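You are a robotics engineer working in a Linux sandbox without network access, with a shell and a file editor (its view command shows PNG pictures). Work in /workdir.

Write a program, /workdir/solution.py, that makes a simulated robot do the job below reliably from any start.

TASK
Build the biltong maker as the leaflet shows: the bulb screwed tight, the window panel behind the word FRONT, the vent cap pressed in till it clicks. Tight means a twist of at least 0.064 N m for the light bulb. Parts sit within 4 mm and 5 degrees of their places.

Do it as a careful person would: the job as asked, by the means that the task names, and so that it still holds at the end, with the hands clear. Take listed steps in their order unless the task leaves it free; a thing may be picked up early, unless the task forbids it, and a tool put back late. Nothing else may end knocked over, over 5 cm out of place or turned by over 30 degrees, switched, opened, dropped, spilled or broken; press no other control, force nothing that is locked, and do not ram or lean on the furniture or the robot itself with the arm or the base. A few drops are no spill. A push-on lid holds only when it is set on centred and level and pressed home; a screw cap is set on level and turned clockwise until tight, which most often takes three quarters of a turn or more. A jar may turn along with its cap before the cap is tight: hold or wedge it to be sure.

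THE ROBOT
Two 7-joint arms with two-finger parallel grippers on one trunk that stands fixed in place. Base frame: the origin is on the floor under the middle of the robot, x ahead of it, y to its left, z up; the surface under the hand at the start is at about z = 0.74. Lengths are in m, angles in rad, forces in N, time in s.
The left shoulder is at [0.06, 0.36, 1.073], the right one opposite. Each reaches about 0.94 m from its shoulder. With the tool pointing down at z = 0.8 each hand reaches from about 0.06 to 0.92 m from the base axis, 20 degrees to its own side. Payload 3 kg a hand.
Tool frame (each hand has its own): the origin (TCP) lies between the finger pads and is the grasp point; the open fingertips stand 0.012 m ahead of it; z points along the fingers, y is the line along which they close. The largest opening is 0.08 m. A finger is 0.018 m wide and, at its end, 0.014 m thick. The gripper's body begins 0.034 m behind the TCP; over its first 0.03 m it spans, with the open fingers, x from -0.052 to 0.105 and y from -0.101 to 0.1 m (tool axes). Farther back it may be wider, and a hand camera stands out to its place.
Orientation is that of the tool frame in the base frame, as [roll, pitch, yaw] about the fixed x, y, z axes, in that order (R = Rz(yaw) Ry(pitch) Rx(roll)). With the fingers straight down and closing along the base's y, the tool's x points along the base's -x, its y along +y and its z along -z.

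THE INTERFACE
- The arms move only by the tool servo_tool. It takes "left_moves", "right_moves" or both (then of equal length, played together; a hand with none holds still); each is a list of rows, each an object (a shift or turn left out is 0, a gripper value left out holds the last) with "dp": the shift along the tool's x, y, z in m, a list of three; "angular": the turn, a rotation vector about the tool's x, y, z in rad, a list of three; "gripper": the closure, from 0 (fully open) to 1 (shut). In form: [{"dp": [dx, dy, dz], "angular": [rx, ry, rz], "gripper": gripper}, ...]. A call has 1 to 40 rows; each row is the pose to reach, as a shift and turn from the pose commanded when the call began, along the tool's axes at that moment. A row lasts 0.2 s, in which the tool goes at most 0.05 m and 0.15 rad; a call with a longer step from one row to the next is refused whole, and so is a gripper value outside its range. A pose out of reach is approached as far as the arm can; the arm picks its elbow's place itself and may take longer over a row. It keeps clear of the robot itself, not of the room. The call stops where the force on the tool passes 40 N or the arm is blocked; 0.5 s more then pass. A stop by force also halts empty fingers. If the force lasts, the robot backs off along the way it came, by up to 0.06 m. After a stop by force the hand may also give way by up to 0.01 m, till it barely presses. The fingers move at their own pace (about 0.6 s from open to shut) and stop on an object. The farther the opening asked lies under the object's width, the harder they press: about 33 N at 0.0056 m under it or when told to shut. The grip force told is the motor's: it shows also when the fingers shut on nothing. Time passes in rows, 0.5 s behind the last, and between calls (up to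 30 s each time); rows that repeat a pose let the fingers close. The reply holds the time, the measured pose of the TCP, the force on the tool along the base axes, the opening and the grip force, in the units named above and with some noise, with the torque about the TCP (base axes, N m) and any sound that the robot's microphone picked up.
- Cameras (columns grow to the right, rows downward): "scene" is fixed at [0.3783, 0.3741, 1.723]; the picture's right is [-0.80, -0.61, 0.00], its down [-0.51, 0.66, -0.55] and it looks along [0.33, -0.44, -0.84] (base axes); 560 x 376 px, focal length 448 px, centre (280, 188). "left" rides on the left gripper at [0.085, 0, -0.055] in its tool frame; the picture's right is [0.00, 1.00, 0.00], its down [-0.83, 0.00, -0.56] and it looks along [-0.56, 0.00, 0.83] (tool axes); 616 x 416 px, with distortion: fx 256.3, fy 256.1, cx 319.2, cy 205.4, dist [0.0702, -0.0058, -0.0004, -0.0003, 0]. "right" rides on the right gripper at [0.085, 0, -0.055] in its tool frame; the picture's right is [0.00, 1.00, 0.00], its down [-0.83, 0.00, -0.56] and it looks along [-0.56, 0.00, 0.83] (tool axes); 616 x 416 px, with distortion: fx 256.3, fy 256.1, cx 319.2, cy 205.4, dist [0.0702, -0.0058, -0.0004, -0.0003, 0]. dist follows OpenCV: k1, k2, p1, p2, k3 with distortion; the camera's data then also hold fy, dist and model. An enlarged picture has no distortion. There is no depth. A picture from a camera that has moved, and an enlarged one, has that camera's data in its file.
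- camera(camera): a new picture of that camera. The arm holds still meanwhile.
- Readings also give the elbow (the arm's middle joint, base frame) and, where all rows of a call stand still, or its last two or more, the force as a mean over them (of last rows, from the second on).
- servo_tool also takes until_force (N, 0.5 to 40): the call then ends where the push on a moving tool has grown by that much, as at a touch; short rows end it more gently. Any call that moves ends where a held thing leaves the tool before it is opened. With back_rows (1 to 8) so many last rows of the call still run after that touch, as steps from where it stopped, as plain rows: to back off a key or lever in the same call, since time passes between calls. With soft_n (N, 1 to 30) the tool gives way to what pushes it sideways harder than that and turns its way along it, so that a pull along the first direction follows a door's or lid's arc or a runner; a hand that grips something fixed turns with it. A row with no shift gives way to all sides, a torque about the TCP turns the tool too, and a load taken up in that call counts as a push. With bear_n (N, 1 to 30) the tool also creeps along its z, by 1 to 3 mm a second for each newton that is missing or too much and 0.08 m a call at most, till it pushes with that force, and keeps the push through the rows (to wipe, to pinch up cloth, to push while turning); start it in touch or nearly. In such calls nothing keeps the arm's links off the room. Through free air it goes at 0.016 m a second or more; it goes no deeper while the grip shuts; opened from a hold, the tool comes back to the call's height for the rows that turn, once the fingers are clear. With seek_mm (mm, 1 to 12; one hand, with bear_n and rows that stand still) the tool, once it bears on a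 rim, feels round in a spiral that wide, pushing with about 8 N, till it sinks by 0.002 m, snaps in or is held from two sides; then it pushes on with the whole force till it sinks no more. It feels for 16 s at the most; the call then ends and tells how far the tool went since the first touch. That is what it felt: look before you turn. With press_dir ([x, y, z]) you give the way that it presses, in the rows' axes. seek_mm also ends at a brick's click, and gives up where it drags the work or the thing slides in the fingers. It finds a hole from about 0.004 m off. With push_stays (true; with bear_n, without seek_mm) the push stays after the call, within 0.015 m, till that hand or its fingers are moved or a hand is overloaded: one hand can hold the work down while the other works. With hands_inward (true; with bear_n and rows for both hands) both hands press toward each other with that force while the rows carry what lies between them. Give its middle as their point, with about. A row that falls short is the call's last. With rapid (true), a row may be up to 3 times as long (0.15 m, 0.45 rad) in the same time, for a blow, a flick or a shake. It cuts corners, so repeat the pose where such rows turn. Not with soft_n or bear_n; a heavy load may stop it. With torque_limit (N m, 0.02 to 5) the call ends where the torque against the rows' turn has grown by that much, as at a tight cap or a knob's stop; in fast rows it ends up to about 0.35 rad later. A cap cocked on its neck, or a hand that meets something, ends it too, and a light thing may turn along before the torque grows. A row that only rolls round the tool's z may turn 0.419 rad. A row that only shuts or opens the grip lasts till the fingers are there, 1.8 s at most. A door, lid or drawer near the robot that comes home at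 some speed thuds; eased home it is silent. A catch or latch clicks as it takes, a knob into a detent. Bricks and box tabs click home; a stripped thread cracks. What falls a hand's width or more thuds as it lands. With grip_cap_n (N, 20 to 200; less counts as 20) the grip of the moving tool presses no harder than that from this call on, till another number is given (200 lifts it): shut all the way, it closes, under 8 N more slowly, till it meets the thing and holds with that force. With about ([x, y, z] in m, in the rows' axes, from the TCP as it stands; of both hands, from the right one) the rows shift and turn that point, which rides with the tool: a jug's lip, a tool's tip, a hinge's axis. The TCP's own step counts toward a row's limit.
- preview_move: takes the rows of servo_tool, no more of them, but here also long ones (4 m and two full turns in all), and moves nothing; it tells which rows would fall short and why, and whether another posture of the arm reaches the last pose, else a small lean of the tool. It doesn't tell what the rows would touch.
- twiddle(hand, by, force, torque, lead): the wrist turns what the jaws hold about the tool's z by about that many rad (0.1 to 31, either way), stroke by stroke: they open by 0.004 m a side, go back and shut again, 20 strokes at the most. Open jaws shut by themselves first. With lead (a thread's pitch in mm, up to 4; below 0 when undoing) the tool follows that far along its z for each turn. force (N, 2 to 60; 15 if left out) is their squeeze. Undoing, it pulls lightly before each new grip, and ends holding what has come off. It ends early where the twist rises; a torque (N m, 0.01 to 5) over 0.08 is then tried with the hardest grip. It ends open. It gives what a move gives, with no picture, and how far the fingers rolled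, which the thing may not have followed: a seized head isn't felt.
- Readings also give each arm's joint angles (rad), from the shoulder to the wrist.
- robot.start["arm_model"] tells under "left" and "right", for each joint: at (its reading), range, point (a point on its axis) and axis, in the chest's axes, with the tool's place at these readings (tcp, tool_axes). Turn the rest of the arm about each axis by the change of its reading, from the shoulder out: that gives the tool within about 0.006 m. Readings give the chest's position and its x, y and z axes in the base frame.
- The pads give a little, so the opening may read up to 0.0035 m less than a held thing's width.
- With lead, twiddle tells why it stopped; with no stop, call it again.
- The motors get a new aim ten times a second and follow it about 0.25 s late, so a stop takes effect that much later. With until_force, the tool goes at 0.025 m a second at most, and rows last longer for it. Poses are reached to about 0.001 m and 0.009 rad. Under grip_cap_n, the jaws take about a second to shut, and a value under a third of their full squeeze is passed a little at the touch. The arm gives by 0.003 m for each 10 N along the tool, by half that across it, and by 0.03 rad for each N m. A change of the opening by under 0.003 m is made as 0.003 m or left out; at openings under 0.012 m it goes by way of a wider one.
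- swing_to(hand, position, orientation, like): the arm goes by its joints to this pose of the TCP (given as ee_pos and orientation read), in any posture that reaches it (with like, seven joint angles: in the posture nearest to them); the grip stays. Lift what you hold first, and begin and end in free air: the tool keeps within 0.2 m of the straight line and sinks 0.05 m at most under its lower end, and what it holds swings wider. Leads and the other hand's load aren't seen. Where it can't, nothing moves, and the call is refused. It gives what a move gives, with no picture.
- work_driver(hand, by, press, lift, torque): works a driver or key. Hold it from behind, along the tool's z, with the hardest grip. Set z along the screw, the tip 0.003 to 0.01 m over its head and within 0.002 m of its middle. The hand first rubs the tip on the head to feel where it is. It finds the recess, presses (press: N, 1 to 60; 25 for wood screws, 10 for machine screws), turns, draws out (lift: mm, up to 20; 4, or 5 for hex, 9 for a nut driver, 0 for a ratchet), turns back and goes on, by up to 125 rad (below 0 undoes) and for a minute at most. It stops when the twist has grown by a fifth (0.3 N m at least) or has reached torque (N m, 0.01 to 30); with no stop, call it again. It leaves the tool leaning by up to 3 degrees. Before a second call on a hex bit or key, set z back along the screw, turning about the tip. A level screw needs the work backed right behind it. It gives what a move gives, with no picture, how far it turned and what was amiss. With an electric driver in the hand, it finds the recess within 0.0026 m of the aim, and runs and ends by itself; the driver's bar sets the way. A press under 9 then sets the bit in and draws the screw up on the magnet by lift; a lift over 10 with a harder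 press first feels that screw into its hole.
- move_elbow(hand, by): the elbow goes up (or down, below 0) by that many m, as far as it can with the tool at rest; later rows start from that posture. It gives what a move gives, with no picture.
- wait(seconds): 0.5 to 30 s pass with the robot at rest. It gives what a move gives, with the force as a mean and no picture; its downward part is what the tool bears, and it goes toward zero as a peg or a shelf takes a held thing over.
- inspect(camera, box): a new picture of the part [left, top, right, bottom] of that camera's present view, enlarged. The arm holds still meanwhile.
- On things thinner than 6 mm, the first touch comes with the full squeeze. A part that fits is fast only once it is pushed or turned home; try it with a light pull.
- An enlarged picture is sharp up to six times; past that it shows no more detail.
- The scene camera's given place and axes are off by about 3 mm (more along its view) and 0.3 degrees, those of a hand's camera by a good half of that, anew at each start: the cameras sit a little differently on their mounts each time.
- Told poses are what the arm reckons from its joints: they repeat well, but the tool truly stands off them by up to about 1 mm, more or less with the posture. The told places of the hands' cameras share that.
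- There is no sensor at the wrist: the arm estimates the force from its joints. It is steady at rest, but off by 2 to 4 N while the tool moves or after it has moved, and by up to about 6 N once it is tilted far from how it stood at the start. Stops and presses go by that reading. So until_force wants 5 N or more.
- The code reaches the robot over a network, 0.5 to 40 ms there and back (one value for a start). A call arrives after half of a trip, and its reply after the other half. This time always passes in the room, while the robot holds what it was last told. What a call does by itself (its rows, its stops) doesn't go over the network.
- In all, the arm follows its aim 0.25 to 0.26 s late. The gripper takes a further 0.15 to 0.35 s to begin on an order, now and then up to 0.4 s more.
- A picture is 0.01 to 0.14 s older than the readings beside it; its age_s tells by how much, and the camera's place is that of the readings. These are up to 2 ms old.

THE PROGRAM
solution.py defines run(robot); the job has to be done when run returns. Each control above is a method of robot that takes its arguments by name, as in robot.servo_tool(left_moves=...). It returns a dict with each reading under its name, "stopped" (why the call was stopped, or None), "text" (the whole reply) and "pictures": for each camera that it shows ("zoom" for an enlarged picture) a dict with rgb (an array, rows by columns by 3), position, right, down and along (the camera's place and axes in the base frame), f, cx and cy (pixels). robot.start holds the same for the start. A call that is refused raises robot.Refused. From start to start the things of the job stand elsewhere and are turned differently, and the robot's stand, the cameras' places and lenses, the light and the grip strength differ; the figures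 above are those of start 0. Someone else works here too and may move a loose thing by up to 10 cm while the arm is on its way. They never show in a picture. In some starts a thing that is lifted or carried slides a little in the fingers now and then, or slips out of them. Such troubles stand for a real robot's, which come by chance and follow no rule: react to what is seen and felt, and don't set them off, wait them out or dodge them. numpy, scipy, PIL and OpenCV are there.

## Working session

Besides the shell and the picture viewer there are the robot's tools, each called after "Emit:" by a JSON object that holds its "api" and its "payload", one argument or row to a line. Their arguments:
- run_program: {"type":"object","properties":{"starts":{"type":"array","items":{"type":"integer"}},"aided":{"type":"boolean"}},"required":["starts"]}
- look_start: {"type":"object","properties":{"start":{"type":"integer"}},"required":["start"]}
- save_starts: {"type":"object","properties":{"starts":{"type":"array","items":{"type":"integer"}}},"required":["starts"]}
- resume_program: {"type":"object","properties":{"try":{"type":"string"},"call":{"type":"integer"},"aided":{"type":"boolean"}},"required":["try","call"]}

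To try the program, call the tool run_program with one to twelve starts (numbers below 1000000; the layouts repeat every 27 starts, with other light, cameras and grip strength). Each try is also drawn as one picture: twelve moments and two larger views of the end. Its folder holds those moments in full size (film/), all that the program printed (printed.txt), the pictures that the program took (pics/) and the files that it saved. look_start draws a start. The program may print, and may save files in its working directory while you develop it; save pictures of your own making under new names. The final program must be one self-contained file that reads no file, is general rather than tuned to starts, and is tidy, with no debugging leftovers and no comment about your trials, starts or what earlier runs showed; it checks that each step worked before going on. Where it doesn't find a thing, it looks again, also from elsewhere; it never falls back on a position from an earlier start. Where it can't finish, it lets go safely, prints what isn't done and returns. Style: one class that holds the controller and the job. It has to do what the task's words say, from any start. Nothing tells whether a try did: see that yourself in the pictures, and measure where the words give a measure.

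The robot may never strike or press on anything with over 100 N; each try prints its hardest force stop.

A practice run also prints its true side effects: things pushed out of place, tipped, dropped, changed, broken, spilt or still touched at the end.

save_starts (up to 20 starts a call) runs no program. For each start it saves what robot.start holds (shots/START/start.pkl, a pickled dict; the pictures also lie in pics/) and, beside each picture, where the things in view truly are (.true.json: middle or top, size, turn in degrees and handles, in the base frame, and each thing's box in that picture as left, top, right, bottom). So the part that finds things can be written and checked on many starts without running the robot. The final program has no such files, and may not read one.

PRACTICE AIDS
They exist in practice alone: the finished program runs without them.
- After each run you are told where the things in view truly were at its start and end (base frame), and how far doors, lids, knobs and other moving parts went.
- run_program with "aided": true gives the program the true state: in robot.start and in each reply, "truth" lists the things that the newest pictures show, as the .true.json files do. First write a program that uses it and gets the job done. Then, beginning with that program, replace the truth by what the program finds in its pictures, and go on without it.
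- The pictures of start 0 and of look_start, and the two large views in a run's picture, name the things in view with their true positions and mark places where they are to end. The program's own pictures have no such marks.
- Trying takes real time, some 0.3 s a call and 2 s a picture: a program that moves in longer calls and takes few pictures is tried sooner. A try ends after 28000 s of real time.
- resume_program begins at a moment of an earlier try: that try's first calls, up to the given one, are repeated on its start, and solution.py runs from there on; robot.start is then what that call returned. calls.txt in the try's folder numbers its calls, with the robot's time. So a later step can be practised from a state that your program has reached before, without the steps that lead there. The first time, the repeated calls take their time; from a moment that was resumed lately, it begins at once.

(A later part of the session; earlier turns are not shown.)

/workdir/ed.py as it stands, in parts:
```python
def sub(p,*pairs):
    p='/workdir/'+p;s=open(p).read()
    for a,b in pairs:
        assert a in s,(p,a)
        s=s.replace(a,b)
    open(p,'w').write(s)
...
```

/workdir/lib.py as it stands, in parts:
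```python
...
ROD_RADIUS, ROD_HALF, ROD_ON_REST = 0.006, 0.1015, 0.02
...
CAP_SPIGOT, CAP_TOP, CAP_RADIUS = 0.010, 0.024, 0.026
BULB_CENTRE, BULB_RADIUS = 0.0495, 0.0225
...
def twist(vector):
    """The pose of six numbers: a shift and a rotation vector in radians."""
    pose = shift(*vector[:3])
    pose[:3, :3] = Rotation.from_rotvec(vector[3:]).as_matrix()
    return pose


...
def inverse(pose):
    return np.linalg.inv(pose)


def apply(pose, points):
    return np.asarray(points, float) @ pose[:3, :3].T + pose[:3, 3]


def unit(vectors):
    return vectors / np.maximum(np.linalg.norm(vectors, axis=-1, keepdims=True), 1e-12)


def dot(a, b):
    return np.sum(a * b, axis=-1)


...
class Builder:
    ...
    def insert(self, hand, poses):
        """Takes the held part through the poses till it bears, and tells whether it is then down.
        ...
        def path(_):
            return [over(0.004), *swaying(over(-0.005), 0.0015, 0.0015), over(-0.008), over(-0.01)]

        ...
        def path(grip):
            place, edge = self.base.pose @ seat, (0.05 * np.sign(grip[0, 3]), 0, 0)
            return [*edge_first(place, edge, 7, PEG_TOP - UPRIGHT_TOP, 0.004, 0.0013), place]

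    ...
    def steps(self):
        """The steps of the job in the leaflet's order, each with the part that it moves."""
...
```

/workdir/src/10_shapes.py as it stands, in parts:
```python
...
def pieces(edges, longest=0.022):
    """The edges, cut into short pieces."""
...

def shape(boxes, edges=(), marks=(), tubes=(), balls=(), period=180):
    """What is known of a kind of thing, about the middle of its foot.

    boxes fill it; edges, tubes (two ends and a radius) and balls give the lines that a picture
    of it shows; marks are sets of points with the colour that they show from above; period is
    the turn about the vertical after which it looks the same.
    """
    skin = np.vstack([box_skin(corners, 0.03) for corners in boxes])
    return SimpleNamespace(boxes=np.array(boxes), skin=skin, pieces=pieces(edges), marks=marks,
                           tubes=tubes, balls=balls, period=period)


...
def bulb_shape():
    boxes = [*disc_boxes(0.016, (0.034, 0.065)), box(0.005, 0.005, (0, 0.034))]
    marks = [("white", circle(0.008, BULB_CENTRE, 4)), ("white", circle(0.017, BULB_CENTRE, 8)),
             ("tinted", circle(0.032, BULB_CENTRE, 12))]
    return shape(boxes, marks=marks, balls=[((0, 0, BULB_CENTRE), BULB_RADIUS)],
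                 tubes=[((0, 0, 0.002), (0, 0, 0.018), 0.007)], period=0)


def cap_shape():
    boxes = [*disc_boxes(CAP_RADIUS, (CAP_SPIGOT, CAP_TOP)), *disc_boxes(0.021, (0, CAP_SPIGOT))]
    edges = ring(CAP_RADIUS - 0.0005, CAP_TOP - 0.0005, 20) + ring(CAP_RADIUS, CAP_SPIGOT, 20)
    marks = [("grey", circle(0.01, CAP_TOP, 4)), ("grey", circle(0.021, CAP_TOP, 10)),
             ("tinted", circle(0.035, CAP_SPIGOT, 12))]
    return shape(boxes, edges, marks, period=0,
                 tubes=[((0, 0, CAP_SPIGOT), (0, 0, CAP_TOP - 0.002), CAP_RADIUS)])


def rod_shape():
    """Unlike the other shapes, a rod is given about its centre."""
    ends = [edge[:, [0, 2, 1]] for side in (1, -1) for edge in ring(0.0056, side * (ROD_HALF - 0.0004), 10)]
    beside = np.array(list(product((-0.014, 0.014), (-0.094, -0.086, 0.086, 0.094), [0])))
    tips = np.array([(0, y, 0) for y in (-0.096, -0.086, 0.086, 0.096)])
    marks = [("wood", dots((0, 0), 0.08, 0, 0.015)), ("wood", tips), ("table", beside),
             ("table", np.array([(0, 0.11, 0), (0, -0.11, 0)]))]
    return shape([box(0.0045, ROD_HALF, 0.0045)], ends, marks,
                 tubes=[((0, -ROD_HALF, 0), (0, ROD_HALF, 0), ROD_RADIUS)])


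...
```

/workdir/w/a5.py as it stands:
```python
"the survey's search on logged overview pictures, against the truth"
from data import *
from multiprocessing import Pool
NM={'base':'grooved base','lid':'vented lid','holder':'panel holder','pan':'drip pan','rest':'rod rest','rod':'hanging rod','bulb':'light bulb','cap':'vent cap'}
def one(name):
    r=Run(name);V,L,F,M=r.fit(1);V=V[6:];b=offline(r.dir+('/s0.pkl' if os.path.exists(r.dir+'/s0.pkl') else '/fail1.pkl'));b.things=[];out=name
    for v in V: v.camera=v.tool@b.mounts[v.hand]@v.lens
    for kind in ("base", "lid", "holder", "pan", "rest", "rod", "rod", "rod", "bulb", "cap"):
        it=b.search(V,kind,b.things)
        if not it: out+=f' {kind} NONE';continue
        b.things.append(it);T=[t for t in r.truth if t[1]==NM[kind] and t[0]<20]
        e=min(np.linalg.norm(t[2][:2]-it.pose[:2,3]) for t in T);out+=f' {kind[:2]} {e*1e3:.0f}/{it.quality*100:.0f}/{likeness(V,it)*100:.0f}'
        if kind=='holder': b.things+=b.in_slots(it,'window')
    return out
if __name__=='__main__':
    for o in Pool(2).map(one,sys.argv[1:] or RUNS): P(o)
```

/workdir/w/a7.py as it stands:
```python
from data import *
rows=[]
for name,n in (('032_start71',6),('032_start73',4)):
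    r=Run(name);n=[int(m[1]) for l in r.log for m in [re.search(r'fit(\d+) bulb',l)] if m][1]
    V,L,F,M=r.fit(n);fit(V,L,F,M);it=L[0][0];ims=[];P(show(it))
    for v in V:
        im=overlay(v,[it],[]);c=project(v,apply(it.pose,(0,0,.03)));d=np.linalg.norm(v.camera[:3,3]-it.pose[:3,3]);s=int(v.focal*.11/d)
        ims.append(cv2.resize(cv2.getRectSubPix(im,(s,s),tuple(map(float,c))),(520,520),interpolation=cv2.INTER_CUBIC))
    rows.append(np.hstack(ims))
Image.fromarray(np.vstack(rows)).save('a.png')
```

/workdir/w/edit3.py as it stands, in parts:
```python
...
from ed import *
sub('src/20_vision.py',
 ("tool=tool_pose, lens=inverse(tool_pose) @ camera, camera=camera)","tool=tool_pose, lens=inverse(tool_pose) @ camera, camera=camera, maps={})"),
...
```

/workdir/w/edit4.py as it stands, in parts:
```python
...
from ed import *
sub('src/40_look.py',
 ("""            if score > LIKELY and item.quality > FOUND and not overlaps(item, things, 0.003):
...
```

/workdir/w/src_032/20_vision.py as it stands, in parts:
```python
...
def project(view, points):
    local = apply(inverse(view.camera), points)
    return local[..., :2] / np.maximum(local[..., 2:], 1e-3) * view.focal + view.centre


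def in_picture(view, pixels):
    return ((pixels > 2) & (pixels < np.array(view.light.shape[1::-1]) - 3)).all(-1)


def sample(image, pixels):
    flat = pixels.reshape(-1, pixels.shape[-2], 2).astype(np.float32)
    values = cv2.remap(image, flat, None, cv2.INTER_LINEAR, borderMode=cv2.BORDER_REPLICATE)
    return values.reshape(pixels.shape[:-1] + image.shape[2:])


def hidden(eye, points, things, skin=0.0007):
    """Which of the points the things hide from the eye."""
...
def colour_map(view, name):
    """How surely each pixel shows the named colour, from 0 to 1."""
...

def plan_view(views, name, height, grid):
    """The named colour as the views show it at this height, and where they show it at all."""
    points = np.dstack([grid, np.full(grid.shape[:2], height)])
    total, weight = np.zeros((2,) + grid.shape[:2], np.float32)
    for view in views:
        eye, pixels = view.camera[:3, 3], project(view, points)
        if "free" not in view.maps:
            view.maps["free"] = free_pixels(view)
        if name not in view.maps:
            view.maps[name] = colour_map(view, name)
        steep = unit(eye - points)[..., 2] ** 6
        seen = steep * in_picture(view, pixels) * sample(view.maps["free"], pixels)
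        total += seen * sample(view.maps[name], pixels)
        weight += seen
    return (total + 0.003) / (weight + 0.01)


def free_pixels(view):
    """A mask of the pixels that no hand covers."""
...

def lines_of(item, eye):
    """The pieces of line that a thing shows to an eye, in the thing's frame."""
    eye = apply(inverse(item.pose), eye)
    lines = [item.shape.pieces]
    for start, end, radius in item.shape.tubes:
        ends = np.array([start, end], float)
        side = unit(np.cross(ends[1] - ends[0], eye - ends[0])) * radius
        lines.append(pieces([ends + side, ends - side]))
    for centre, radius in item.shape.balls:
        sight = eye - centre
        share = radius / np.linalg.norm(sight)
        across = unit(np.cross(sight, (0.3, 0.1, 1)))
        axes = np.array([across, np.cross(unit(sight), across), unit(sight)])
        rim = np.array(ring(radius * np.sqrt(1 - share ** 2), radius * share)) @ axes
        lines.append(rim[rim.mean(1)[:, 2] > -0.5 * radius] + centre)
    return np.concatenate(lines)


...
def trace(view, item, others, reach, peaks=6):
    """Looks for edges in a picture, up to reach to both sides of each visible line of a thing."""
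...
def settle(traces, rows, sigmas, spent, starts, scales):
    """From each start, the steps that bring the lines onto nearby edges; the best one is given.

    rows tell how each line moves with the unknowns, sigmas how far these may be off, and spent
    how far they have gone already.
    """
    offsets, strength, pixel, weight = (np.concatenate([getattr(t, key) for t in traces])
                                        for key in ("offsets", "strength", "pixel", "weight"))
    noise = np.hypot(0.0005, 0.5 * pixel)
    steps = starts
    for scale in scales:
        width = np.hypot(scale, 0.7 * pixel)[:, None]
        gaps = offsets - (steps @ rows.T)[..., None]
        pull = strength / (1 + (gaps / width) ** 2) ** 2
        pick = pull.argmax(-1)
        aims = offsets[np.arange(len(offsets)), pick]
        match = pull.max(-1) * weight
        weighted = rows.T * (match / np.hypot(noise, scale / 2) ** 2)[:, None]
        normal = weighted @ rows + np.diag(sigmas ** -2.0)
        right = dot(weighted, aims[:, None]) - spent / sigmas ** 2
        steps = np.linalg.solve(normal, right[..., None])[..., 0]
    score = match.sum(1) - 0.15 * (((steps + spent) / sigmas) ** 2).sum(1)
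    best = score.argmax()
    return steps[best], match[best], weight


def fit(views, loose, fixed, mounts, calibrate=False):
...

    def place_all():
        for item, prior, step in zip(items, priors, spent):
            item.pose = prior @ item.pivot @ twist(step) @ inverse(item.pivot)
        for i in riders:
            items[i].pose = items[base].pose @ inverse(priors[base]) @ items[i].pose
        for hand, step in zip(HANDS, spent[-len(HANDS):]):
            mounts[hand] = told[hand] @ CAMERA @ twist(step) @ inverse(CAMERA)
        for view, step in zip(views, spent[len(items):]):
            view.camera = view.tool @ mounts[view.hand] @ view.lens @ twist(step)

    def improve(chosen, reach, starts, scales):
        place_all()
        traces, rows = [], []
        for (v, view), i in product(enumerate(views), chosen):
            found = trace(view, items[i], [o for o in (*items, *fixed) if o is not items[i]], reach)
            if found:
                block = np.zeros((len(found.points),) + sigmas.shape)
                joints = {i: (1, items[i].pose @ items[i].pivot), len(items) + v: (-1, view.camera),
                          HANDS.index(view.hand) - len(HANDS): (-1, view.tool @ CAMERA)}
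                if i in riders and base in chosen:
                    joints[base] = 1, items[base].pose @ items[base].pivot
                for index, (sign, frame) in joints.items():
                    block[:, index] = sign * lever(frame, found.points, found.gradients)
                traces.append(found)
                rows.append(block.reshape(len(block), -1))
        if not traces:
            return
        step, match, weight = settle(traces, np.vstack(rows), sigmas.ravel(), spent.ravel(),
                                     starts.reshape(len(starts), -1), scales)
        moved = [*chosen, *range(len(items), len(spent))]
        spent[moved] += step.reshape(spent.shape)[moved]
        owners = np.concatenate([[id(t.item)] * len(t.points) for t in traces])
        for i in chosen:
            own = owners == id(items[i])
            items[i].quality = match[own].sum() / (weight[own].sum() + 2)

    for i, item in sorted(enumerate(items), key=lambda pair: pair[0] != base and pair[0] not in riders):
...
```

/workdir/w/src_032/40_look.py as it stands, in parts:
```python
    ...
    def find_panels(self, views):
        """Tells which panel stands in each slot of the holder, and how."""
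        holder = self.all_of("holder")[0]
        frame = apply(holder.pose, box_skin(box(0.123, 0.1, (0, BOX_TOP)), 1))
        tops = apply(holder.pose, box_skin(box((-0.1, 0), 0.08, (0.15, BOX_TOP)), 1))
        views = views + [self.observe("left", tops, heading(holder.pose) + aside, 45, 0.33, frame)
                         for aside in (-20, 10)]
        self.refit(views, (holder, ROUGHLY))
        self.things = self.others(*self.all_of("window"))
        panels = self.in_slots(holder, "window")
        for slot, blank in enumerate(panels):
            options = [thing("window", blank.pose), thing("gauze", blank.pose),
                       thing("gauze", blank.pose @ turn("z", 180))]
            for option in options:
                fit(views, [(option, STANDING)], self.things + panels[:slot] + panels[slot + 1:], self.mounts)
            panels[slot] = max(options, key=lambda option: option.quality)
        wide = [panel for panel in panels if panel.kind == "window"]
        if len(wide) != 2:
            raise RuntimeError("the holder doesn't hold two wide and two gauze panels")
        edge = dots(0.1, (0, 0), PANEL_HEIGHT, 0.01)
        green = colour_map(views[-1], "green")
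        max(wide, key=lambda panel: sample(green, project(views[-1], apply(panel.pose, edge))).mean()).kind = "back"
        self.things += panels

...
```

```bash
cd /workdir && cat > w/edit5.py <<'EOF'
import sys; sys.path.insert(0,'/workdir')
from ed import *
sub('src/10_shapes.py',
 ("def shape(boxes, edges=(), marks=(), tubes=(), balls=(), period=180):","def shape(boxes, edges=(), marks=(), cones=(), balls=(), core=None, period=180):"),
 ("""    boxes fill it; edges, tubes (two ends and a radius) and balls give the lines that a picture
    of it shows; marks are sets of points with the colour that they show from above; period is
    the turn about the vertical after which it looks the same.
""","""    boxes fill it; edges, cones (two ends and their radii) and balls give the lines that a picture
    of it shows; marks are sets of points with the colour that they show from above, and core is
    one that shows its colour to all sides; period is the turn about the vertical after which it
    looks the same.
"""),
 ("tubes=tubes, balls=balls, period=period)","cones=cones, balls=balls, core=core, period=period)"),
 ("""    return shape(boxes, marks=marks, balls=[((0, 0, BULB_CENTRE), BULB_RADIUS)],
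                 tubes=[((0, 0, 0.002), (0, 0, 0.018), 0.007)], period=0)
""","""    heights = 0.004, 0.009, 0.0135, 0.018, 0.022, 0.026, 0.03, 0.034, 0.038
    radii = 0.0068, 0.0068, 0.0068, 0.0075, 0.009, 0.0108, 0.0133, 0.0163, 0.0193
    cones = [((0, 0, heights[i]), (0, 0, heights[i + 1]), radii[i:i + 2]) for i in range(8)]
    return shape(boxes, marks=marks, cones=cones, balls=[((0, 0, BULB_CENTRE), BULB_RADIUS)], period=0)
"""),
 ("tubes=[((0, 0, CAP_SPIGOT), (0, 0, CAP_TOP - 0.002), CAP_RADIUS)])","cones=[((0, 0, CAP_SPIGOT), (0, 0, CAP_TOP - 0.002), (CAP_RADIUS,) * 2)])"),
 ("""ends, marks,
                 tubes=[((0, -ROD_HALF, 0), (0, ROD_HALF, 0), ROD_RADIUS)])""","""ends, marks, core=marks[0],
                 cones=[((0, -ROD_HALF, 0), (0, ROD_HALF, 0), (ROD_RADIUS,) * 2)])"""))
sub('src/20_vision.py',
 ("""    for start, end, radius in item.shape.tubes:
        ends = np.array([start, end], float)
        side = unit(np.cross(ends[1] - ends[0], eye - ends[0])) * radius
        lines.append(pieces([ends + side, ends - side]))
""","""    for *ends, radii in item.shape.cones:
        axis, sight = np.subtract(ends[1], ends[0]), eye - ends[0]
        side = np.cross(unit(axis), sight)
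        facing = (radii[0] + (radii[1] - radii[0]) * (sight @ axis) / (axis @ axis)) / np.linalg.norm(side)
        if abs(facing) < 0.9:
            front, flank = facing * unit(np.cross(side, axis)), np.sqrt(1 - facing ** 2) * unit(side)
            lines.append(pieces([ends + np.outer(radii, front + way * flank) for way in (1, -1)]))
"""),
 ("def plan_view(views, name, height, grid):",'''def colours(view, name):
    """A view's map of the named colour, or with "free" of what no hand covers; each is made once."""
    if name not in view.maps:
        view.maps[name] = free_pixels(view) if name == "free" else colour_map(view, name)
    return view.maps[name]


def plan_view(views, name, height, grid):'''),
 ("""        if "free" not in view.maps:
            view.maps["free"] = free_pixels(view)
        if name not in view.maps:
            view.maps[name] = colour_map(view, name)
""",""),
 ('sample(view.maps["free"], pixels)','sample(colours(view, "free"), pixels)'),
 ('sample(view.maps[name], pixels)','sample(colours(view, name), pixels)'),
 ("def lines_of(item, eye):",'''def core_shown(views, item, poses, others):
    """For each pose of a thing, the share of its core that has the right colour in the views."""
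    if not item.shape.core:
        return np.ones(len(poses))
    name, points = item.shape.core
    spots = np.array([apply(pose, points) for pose in poses])
    total = weight = np.full(len(poses), 0.01)
    for view in views:
        pixels = project(view, spots)
        seen = in_picture(view, pixels) & ~hidden(view.camera[:3, 3], spots, [*others, *view.hands])
        total, weight = total + dot(seen, sample(colours(view, name), pixels)), weight + seen.sum(1)
    return total / weight


def lines_of(item, eye):'''),
 ('''    """From each start, the steps that bring the lines onto nearby edges; the best one is given.
''','''    """From each start, the steps that bring the lines onto nearby edges, and how each line matches.
'''),
 ("""    score = match.sum(1) - 0.15 * (((steps + spent) / sigmas) ** 2).sum(1)
    best = score.argmax()
    return steps[best], match[best], weight
""","""    return steps, match, weight
"""),
 ("""    def place_all():
        for item, prior, step in zip(items, priors, spent):
            item.pose = prior @ item.pivot @ twist(step) @ inverse(item.pivot)
""","""    def around(i):
        return [other for other in (*items, *fixed) if other is not items[i]]

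    def placed(i, step):
        return priors[i] @ items[i].pivot @ twist(step) @ inverse(items[i].pivot)

    def place_all():
        for i, item in enumerate(items):
            item.pose = placed(i, spent[i])
"""),
 ("found = trace(view, items[i], [o for o in (*items, *fixed) if o is not items[i]], reach)","found = trace(view, items[i], around(i), reach)"),
 ("""        step, match, weight = settle(traces, np.vstack(rows), sigmas.ravel(), spent.ravel(),
                                     starts.reshape(len(starts), -1), scales)
        moved = [*chosen, *range(len(items), len(spent))]
        spent[moved] += step.reshape(spent.shape)[moved]
        owners = np.concatenate([[id(t.item)] * len(t.points) for t in traces])
        for i in chosen:
            own = owners == id(items[i])
            items[i].quality = match[own].sum() / (weight[own].sum() + 2)
""","""        steps, match, weight = settle(traces, np.vstack(rows), sigmas.ravel(), spent.ravel(),
                                      starts.reshape(len(starts), -1), scales)
        totals = spent + steps.reshape(starts.shape)
        owners = np.concatenate([[id(t.item)] * len(t.points) for t in traces])
        for i in chosen:
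            poses = [placed(i, total[i]) for total in totals]
            match[:, owners == id(items[i])] *= core_shown(views, items[i], poses, around(i))[:, None]
        best = (match.sum(1) - 0.15 * ((totals / sigmas) ** 2).sum((1, 2))).argmax()
        moved = [*chosen, *range(len(items), len(spent))]
        spent[moved] = totals[best, moved]
        for i in chosen:
            own = owners == id(items[i])
            items[i].quality = match[best, own].sum() / (weight[own].sum() + 2)
"""))
sub('src/40_look.py',('green = colour_map(views[-1], "green")','green = colours(views[-1], "green")'))
EOF
python3 w/edit5.py && ./build.sh e10.py && cd w && OMP_NUM_THREADS=1 python3 a7.py && OMP_NUM_THREADS=1 python3 a5.py
```

```text
bulb [0.6952 0.0304 0.8093] ypr [0.09 0.3  0.56] q 0.32
bulb [ 0.6953 -0.0207  0.8101] ypr [-0.03  0.19 -0.17] q 0.50multiprocessing.pool.RemoteTraceback: 
"""
Traceback (most recent call last):
  File "/workdir/w/a5.py", line 6, in one
    r=Run(name);V,L,F,M=r.fit(1);V=V[6:];b=offline(r.dir+('/s0.pkl' if os.path.exists(r.dir+'/s0.pkl') else '/fail1.pkl'));b.things=[];out=name
                                           ~~~~~~~^^^^^^^^^^^^^^^^^^^^^^^^^^^^^^^^^^^^^^^^^^^^^^^^^^^^^^^^^^^^^^^^^^^^^^^^
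  File "/workdir/off.py", line 25, in offline
    d=pickle.load(open(path,'rb'));st=dict(d['start']);st['pictures']=pickle.load(open('/workdir/shots/0/start.pkl','rb'))['pictures']
                  ~~~~^^^^^^^^^^^
FileNotFoundError: [Errno 2] No such file or directory: '/workdir/runs/033_start73/fail1.pkl'
"""

The above exception was the direct cause of the following exception:

Traceback (most recent call last):
  File "/workdir/w/a5.py", line 16, in <module>
    for o in Pool(2).map(one,sys.argv[1:] or RUNS): P(o)
             ~~~~~~~~~~~^^^^^^^^^^^^^^^^^^^^^^^^^^
FileNotFoundError: [Errno 2] No such file or directory: '/workdir/runs/033_start73/fail1.pkl'
```

```bash
cd /workdir && wc -l src/*.py && cat src/00_head.py src/10_shapes.py
```

```text
  159 src/00_head.py
  197 src/10_shapes.py
  217 src/15_arm.py
  103 src/17_grips.py
  318 src/20_vision.py
  230 src/30_motion.py
  247 src/40_look.py
  194 src/50_handle.py
  224 src/60_job.py
   54 src/70_steps.py
    4 src/90_run.py
 1947 total
"""Builds the biltong maker: bulb, drip pan, four panels, three rods, lid and vent cap.

Parts are found by matching their shapes to pictures from the hand cameras. While one hand
holds a part over its place, the other looks at both, and the offset seen is taken out.
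Lengths are in metres and angles in degrees unless a name says otherwise.
"""
from functools import partial
from itertools import groupby, product
from types import SimpleNamespace

import cv2
import numpy as np
from scipy.spatial.transform import Rotation

HANDS = ("left", "right")
OTHER = {"left": "right", "right": "left"}
SIDE = {"left": 1, "right": -1}

# The robot.
UPPER_ARM, FOREARM, WRIST_OFFSET, WRIST_TO_TCP = 0.3266, 0.3928, 0.088, 0.207
FOREARM_BEND = np.arctan2(0.0825, 0.384)
ROLL_INWARD, ROLL_OUTWARD = 209.0, 119.0
OPEN, FINGERTIP = 0.08, 0.012
DOWN = np.diag([-1.0, 1.0, -1.0, 1.0])
CAMERA = np.array([[0, -0.8285, -0.56, 0.085], [1, 0, 0, 0], [0, -0.56, 0.8285, -0.055], [0, 0, 0, 1]])
MOUNT_ERROR = np.r_[0.0013, 0.0013, 0.0025, np.radians([0.15, 0.15, 0.15])]
VIEW_ERROR = np.r_[0.0006, 0.0006, 0.0006, np.radians([0.05, 0.05, 0.05])]
PARK = {"left": (0.52, 0.33, 1.22), "right": (0.52, -0.45, 1.2)}
STATIONS = ({"left": (0.6, 0.27), "right": (0.6, -0.4)}, {"right": (0.62, -0.1)})
MORE_STATIONS = ({"right": (0.52, -0.3), "left": (0.55, 0.08)},)
NEAREST = 0.45
WORKSPACE = ((0.42, 1.0), (-0.7, 0.5))
EASY_REACH = 0.755
BASE_PLAY = 0.041
STANDOFF, RETREAT = 0.07, 0.06
HANDOVER, FORBIDDEN = 0.6, 100.0

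# How far a pose may be off, as a shift and a turn, and the least quality of a fit that counts.
ROUGHLY = (0.005, 0.005, 0.0002, 0.02, 0.02, 2.0)
NEARLY = (0.0015, 0.0015, 0, 0, 0, 0.5)
STANDING = (0.003, 0.001, 0.0007, 1.5, 0.1, 0.2)
LEANING = (0.001, 0.0004, 0.0003, 1.2, 0.05, 0.2)
HELD = (0.0013, 0.001, 0.0013, 0.6, 0.8, 0.6)
SLID = (0.006, 0.0015, 0.006, 1.5, 4.0, 1.5)
SET_DOWN = (0.002, 0.002, 0.003, 2.0, 2.0, 0.7)
FOUND, LIKELY, ALIKE = 0.25, 0.7, 0.55
SEATED_SHIFT, SEATED_TURN = np.array([0.004, 0.004, 0.0025]), 4.0
ATTEMPTS = 5

# The kit.
PARTS = {"bulb": 1, "pan": 1, "back": 1, "window": 1, "gauze": 2, "rod": 3, "lid": 1, "cap": 1}
PANELS = ("back", "window", "gauze")
TABLE = 0.74
BASE_TOP, GROOVE_FLOOR, UPRIGHT_TOP, PEG_TOP, SOCKET_TOP = 0.036, 0.012, 0.118, 0.128, 0.058
GROOVE_X, GROOVE_Y = 0.06775, 0.10775
PANEL_HEIGHT, PANEL_HALF, WIDE_HALF, GAUZE_HALF = 0.235, 0.0045, 0.1115, 0.062
LEDGE_OUT, NOTCH_FLOOR, TOOTH_TOP, NOTCH_PITCH = 0.0155, 0.213, 0.223, 0.035
SLOT_PITCH, SLOT_FLOOR = 0.052, 0.008
ROD_RADIUS, ROD_HALF, ROD_ON_REST = 0.006, 0.1015, 0.02
LID_RIM, LID_TOP, COLLAR_TOP, COLLAR_RADIUS = 0.009, 0.018, 0.036, 0.027
LID_INNER = np.array([0.073, 0.113])
CAP_SPIGOT, CAP_TOP, CAP_RADIUS = 0.010, 0.024, 0.026
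BULB_CENTRE, BULB_RADIUS = 0.0495, 0.0225
PAN_TOP = 0.018
BOX_TOP = GROOVE_FLOOR + PANEL_HEIGHT


def shift(x=0.0, y=0.0, z=0.0):
    pose = np.eye(4)
    pose[:3, 3] = x, y, z
    return pose


def turn(axis, degrees):
    pose = np.eye(4)
    pose[:3, :3] = Rotation.from_euler(axis, degrees, degrees=True).as_matrix()
    return pose


def about(point, motion):
    """The motion, made about the given point instead of the origin."""
    return shift(*point) @ motion @ shift(*-np.asarray(point))


def twist(vector):
    """The pose of six numbers: a shift and a rotation vector in radians."""
    pose = shift(*vector[:3])
    pose[:3, :3] = Rotation.from_rotvec(vector[3:]).as_matrix()
    return pose


def untwist(pose):
    return np.r_[pose[:3, 3], Rotation.from_matrix(pose[:3, :3]).as_rotvec()]


def inverse(pose):
    return np.linalg.inv(pose)


def apply(pose, points):
    return np.asarray(points, float) @ pose[:3, :3].T + pose[:3, 3]


def unit(vectors):
    return vectors / np.maximum(np.linalg.norm(vectors, axis=-1, keepdims=True), 1e-12)


def dot(a, b):
    return np.sum(a * b, axis=-1)


def wrap(degrees, period=360.0):
    return (degrees + period / 2) % period - period / 2


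def heading(pose):
    return np.degrees(np.arctan2(pose[1, 0], pose[0, 0]))


def tool(position, yaw=0.0, tilt=0.0, roll=0.0):
    """A tool pose: fingers down, then tilted toward the heading yaw, the camera trailing."""
    return shift(*position) @ turn("z", yaw) @ turn("x", roll) @ turn("y", -tilt) @ DOWN


def sight_line(azimuth, elevation):
    """The direction in which one looks down at something from this elevation."""
    yaw, dip = np.radians(azimuth), np.radians(elevation)
    return np.stack([np.cos(yaw) * np.cos(dip), np.sin(yaw) * np.cos(dip), -np.sin(dip)], -1)


def box(x, y, z):
    """A box as its lowest and highest corner; a single number stands for a range about zero."""
    return np.array([(-a, a) if np.isscalar(a) else sorted(a) for a in (x, y, z)], float).T


def box_edges(corners):
    low, high = corners
    edges = []
    for axis in range(3):
        for pick in product((low, high), repeat=2):
            ends = np.array([low, high])
            for other, corner in zip(((axis + 1) % 3, (axis + 2) % 3), pick):
                ends[:, other] = corner[other]
            if high[axis] > low[axis] and not any(np.array_equal(ends, e) for e in edges):
                edges.append(ends)
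    return edges


def box_skin(corners, step):
    """Points on the surface of a box, about step apart."""
    axes = [np.linspace(a, b, int(np.ceil((b - a) / step)) + 1) for a, b in corners.T]
    grid = np.stack(np.meshgrid(*axes), -1).reshape(-1, 3)
    return grid[((grid == corners[0]) | (grid == corners[1])).any(1)]


def disc_boxes(radius, z):
    """Boxes that fill most of an upright cylinder."""
    return [box(radius * np.cos(a), radius * np.sin(a), z) for a in np.radians([20, 45, 70])]


def inset(corners, depth):
    """A box made smaller, as rounded edges make it look."""
    return corners + np.array([[1], [-1]]) * depth


def outline(x, y, z):
    return box_edges(box(x, y, (z, z)))


def circle(radius, z, count=24):
    angles = np.linspace(0, 2 * np.pi, count, endpoint=False)
    return np.c_[radius * np.cos(angles), radius * np.sin(angles), np.full(count, z)]


def ring(radius, z, count=24):
    """A circle as tangents, each touching it in its middle."""
    corners = circle(radius / np.cos(np.pi / count), z, count)
    return list(np.stack([corners, np.roll(corners, 1, 0)], 1))


def dots(x, y, z, step=0.025):
    """Points that cover a level rectangle or line."""
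    return box_skin(box(x, y, (z, z)), step)


def border(x, y, z, step=0.025):
    return np.unique(np.vstack([box_skin(edge, step) for edge in outline(x, y, z)]), axis=0)


def pieces(edges, longest=0.022):
    """The edges, cut into short pieces."""
    cut = []
    for start, end in edges:
        stops = np.linspace(start, end, int(np.ceil(np.linalg.norm(end - start) / longest)) + 1)
        cut += zip(stops[:-1], stops[1:])
    return np.array(cut).reshape(-1, 2, 3)


def shape(boxes, edges=(), marks=(), cones=(), balls=(), core=None, period=180):
    """What is known of a kind of thing, about the middle of its foot.

    boxes fill it; edges, cones (two ends and their radii) and balls give the lines that a picture
    of it shows; marks are sets of points with the colour that they show from above, and core is
    one that shows its colour to all sides; period is the turn about the vertical after which it
    looks the same.
    """
    skin = np.vstack([box_skin(corners, 0.03) for corners in boxes])
    return SimpleNamespace(boxes=np.array(boxes), skin=skin, pieces=pieces(edges), marks=marks,
                           cones=cones, balls=balls, core=core, period=period)


def base_shape():
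    gap = GROOVE_FLOOR, BASE_TOP
    boxes = [box(0.085, 0.125, (0, GROOVE_FLOOR)), box(0.0625, 0.1025, gap),
             *disc_boxes(0.016, (BASE_TOP, SOCKET_TOP))]
    edges = (box_edges(box(0.0848, 0.1248, (0.0008, BASE_TOP))) + ring(0.0157, SOCKET_TOP, 12)
             + outline(0.0726, 0.1127, BASE_TOP) + outline(0.0624, 0.1023, BASE_TOP))
    for side in (1, -1):
        across = (side * 0.0603, side * 0.0721)
        boxes += [box(0.059, across, (BASE_TOP, UPRIGHT_TOP)),
                  box((side * 0.073, side * 0.085), 0.125, gap),
                  box(0.073, (side * 0.113, side * 0.125), gap)]
        boxes += [box((end * 0.051, end * 0.059), across, (UPRIGHT_TOP, PEG_TOP))
                  for end in (1, -1)]
        edges += box_edges(box(0.0588, (side * 0.0602, side * 0.0718), (0.0367, 0.117)))
    marks = [("wood", border(0.079, 0.119, BASE_TOP)), ("dark", border(GROOVE_X, GROOVE_Y, 0.034)),
             ("white", circle(0.012, SOCKET_TOP, 8)), ("wood", circle(0.035, BASE_TOP, 8)),
             ("table", border(0.1, 0.14, 0))]
    return shape(boxes, edges, marks)


def wide_shape():
    body = box(WIDE_HALF, PANEL_HALF, (0, PANEL_HEIGHT))
    return shape([body], box_edges(inset(body, 0.0002)))


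def gauze_shape():
    body = box(GAUZE_HALF, PANEL_HALF, (0, PANEL_HEIGHT))
    ledge = box(0.052, (PANEL_HALF, LEDGE_OUT), (0.203, NOTCH_FLOOR))
    teeth = [box((side * near, side * far), (PANEL_HALF, LEDGE_OUT), (NOTCH_FLOOR, TOOTH_TOP))
             for side in (1, -1) for near, far in ((0.007, 0.028), (0.042, 0.052))]
    edges = box_edges(inset(body, (0.0002, 0.0002, 0.0006)))
    edges += [e for e in box_edges(ledge) if e[0, 2] < NOTCH_FLOOR]
    edges += [e for tooth in teeth for e in box_edges(tooth) if e[1, 2] > NOTCH_FLOOR]
    return shape([body, ledge, *teeth], edges, period=360)


def holder_shape():
    slots = SLOT_PITCH * (np.arange(4) - 1.5)
    walls = np.r_[-0.1, np.c_[slots - 0.00525, slots + 0.00525].ravel(), 0.1].reshape(-1, 2)
    boxes = [box(0.113, wall, (0, BASE_TOP)) for wall in walls]
    boxes += [box((end * 0.113, end * 0.123), 0.1, (0, BASE_TOP)) for end in (1, -1)]
    edges = box_edges(box(0.123, 0.1, (0, BASE_TOP)))
    for slot in slots:
        edges += outline(0.113, (slot - 0.00525, slot + 0.00525), BASE_TOP)
    tops = np.vstack([dots(0.05, (slot, slot), SLOT_FLOOR + PANEL_HEIGHT) for slot in slots])
    marks = [("solid", border(0.113, 0.09, BASE_TOP)), ("solid", tops),
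             ("table", border(0.138, 0.115, 0))]
    return shape(boxes, edges, marks)


def lid_shape():
    body = box(0.085, 0.125, (0, LID_TOP))
    edges = box_edges(inset(body, 0.0002)) + ring(0.0261, COLLAR_TOP, 16) + ring(0.0227, COLLAR_TOP, 16)
    marks = [("wood", border(0.075, 0.115, LID_TOP)), ("wood", border(0.045, 0.06, LID_TOP)),
             ("plain", circle(0.025, COLLAR_TOP, 12)), ("table", border(0.097, 0.137, 0))]
    return shape([body, *disc_boxes(COLLAR_RADIUS, (LID_TOP, COLLAR_TOP))], edges, marks)


def pan_shape():
    edges = [edge * np.where(edge[0] != edge[1], 0.88, 1)
             for edge in outline(0.0495, 0.0995, PAN_TOP) + outline(0.0493, 0.0993, 0.001)]
    marks = [("plain", dots(0.03, 0.08, 0.01)), ("plain", border(0.043, 0.092, PAN_TOP)),
             ("table", border(0.06, 0.11, 0.01))]
    return shape([box(0.05, 0.1, (0, PAN_TOP))], edges, marks)


def bulb_shape():
    boxes = [*disc_boxes(0.016, (0.034, 0.065)), box(0.005, 0.005, (0, 0.034))]
    marks = [("white", circle(0.008, BULB_CENTRE, 4)), ("white", circle(0.017, BULB_CENTRE, 8)),
             ("tinted", circle(0.032, BULB_CENTRE, 12))]
    heights = 0.004, 0.009, 0.0135, 0.018, 0.022, 0.026, 0.03, 0.034, 0.038
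    radii = 0.0068, 0.0068, 0.0068, 0.0075, 0.009, 0.0108, 0.0133, 0.0163, 0.0193
    cones = [((0, 0, heights[i]), (0, 0, heights[i + 1]), radii[i:i + 2]) for i in range(8)]
    return shape(boxes, marks=marks, cones=cones, balls=[((0, 0, BULB_CENTRE), BULB_RADIUS)], period=0)


def cap_shape():
    boxes = [*disc_boxes(CAP_RADIUS, (CAP_SPIGOT, CAP_TOP)), *disc_boxes(0.021, (0, CAP_SPIGOT))]
    edges = ring(CAP_RADIUS - 0.0005, CAP_TOP - 0.0005, 20) + ring(CAP_RADIUS, CAP_SPIGOT, 20)
    marks = [("grey", circle(0.01, CAP_TOP, 4)), ("grey", circle(0.021, CAP_TOP, 10)),
             ("tinted", circle(0.035, CAP_SPIGOT, 12))]
    return shape(boxes, edges, marks, period=0,
                 cones=[((0, 0, CAP_SPIGOT), (0, 0, CAP_TOP - 0.002), (CAP_RADIUS,) * 2)])


def rod_shape():
    """Unlike the other shapes, a rod is given about its centre."""
    ends = [edge[:, [0, 2, 1]] for side in (1, -1) for edge in ring(0.0056, side * (ROD_HALF - 0.0004), 10)]
    beside = np.array(list(product((-0.014, 0.014), (-0.094, -0.086, 0.086, 0.094), [0])))
    tips = np.array([(0, y, 0) for y in (-0.096, -0.086, 0.086, 0.096)])
    marks = [("wood", dots((0, 0), 0.08, 0, 0.015)), ("wood", tips), ("table", beside),
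             ("table", np.array([(0, 0.11, 0), (0, -0.11, 0)]))]
    return shape([box(0.0045, ROD_HALF, 0.0045)], ends, marks, core=marks[0],
                 cones=[((0, -ROD_HALF, 0), (0, ROD_HALF, 0), (ROD_RADIUS,) * 2)])


def rest_shape():
    boxes, edges = [box(0.04, 0.064, (0, 0.003))], []
    for side in (1, -1):
        across = (side * 0.064, side * 0.076)
        rail = box(0.048, across, (0, 0.014))
        teeth = [box((x - 0.0025, x + 0.0025), across, (0.014, 0.02))
                 for x in map(sum, product((-NOTCH_PITCH, 0, NOTCH_PITCH), (-0.0105, 0.0105)))]
        boxes += [rail, *teeth]
        edges += box_edges(rail) + [e for tooth in teeth for e in box_edges(tooth) if e[0, 2] > 0.019]
    beside = np.array(list(product((-0.047, 0.047), np.linspace(-0.05, 0.05, 5), [0])))
    beyond = np.array(list(product((-0.0175, 0.0175), (-0.095, -0.085, 0.085, 0.095), [0])))
    tips = np.array(list(product((-0.045, 0.045), (-0.07, 0.07), [0.017])))
    marks = [("wood", dots(0.034, 0.068, 0.006, 0.017)), ("wood", tips), ("table", beside), ("table", beyond)]
    return shape(boxes, edges, marks)


def hand_boxes(width):
    """The hand in its tool frame, with the fingers this far apart: five boxes, then the fingers'."""
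    boxes = [box(0.018, 0.102, (-0.105, -0.034)), box((-0.052, -0.03), 0.016, (-0.081, -0.045)),
             box((0.076, 0.108), 0.013, (-0.082, -0.05)), box((0.03, 0.076), 0.005, (-0.098, -0.068)),
             box(0.04, 0.04, (-0.2, -0.105))]
    for side in (1, -1):
        inner = side * width / 2
        boxes += [box(0.009, (inner, inner + side * 0.014), (-0.006, 0.012)),
                  box(0.009, (inner + side * 0.006, inner + side * 0.017), (-0.011, -0.006)),
                  box(0.0095, (inner + side * 0.01, inner + side * 0.02), (-0.016, -0.011)),
                  box(0.0105, (inner + side * 0.014, inner + side * 0.025), (-0.034, -0.016))]
    return np.array(boxes)


SHAPES = {
    "base": base_shape(), "holder": holder_shape(), "lid": lid_shape(), "pan": pan_shape(),
    "bulb": bulb_shape(), "cap": cap_shape(), "rod": rod_shape(), "rest": rest_shape(),
    "back": wide_shape(), "window": wide_shape(), "gauze": gauze_shape(),
}


def skin_of(*items):
    return np.vstack([apply(item.pose, item.shape.skin) for item in items])


def thing(kind, pose):
    """A thing on the table.

    While it is held, pivot is the tool's pose in the thing's frame and home is where it was taken
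    from. Once it is built in, seat is its proper pose in the base's frame.
    """
    return SimpleNamespace(kind=kind, shape=SHAPES[kind], pose=pose, pivot=np.eye(4), quality=0.0,
                           home=pose, seat=None)
```

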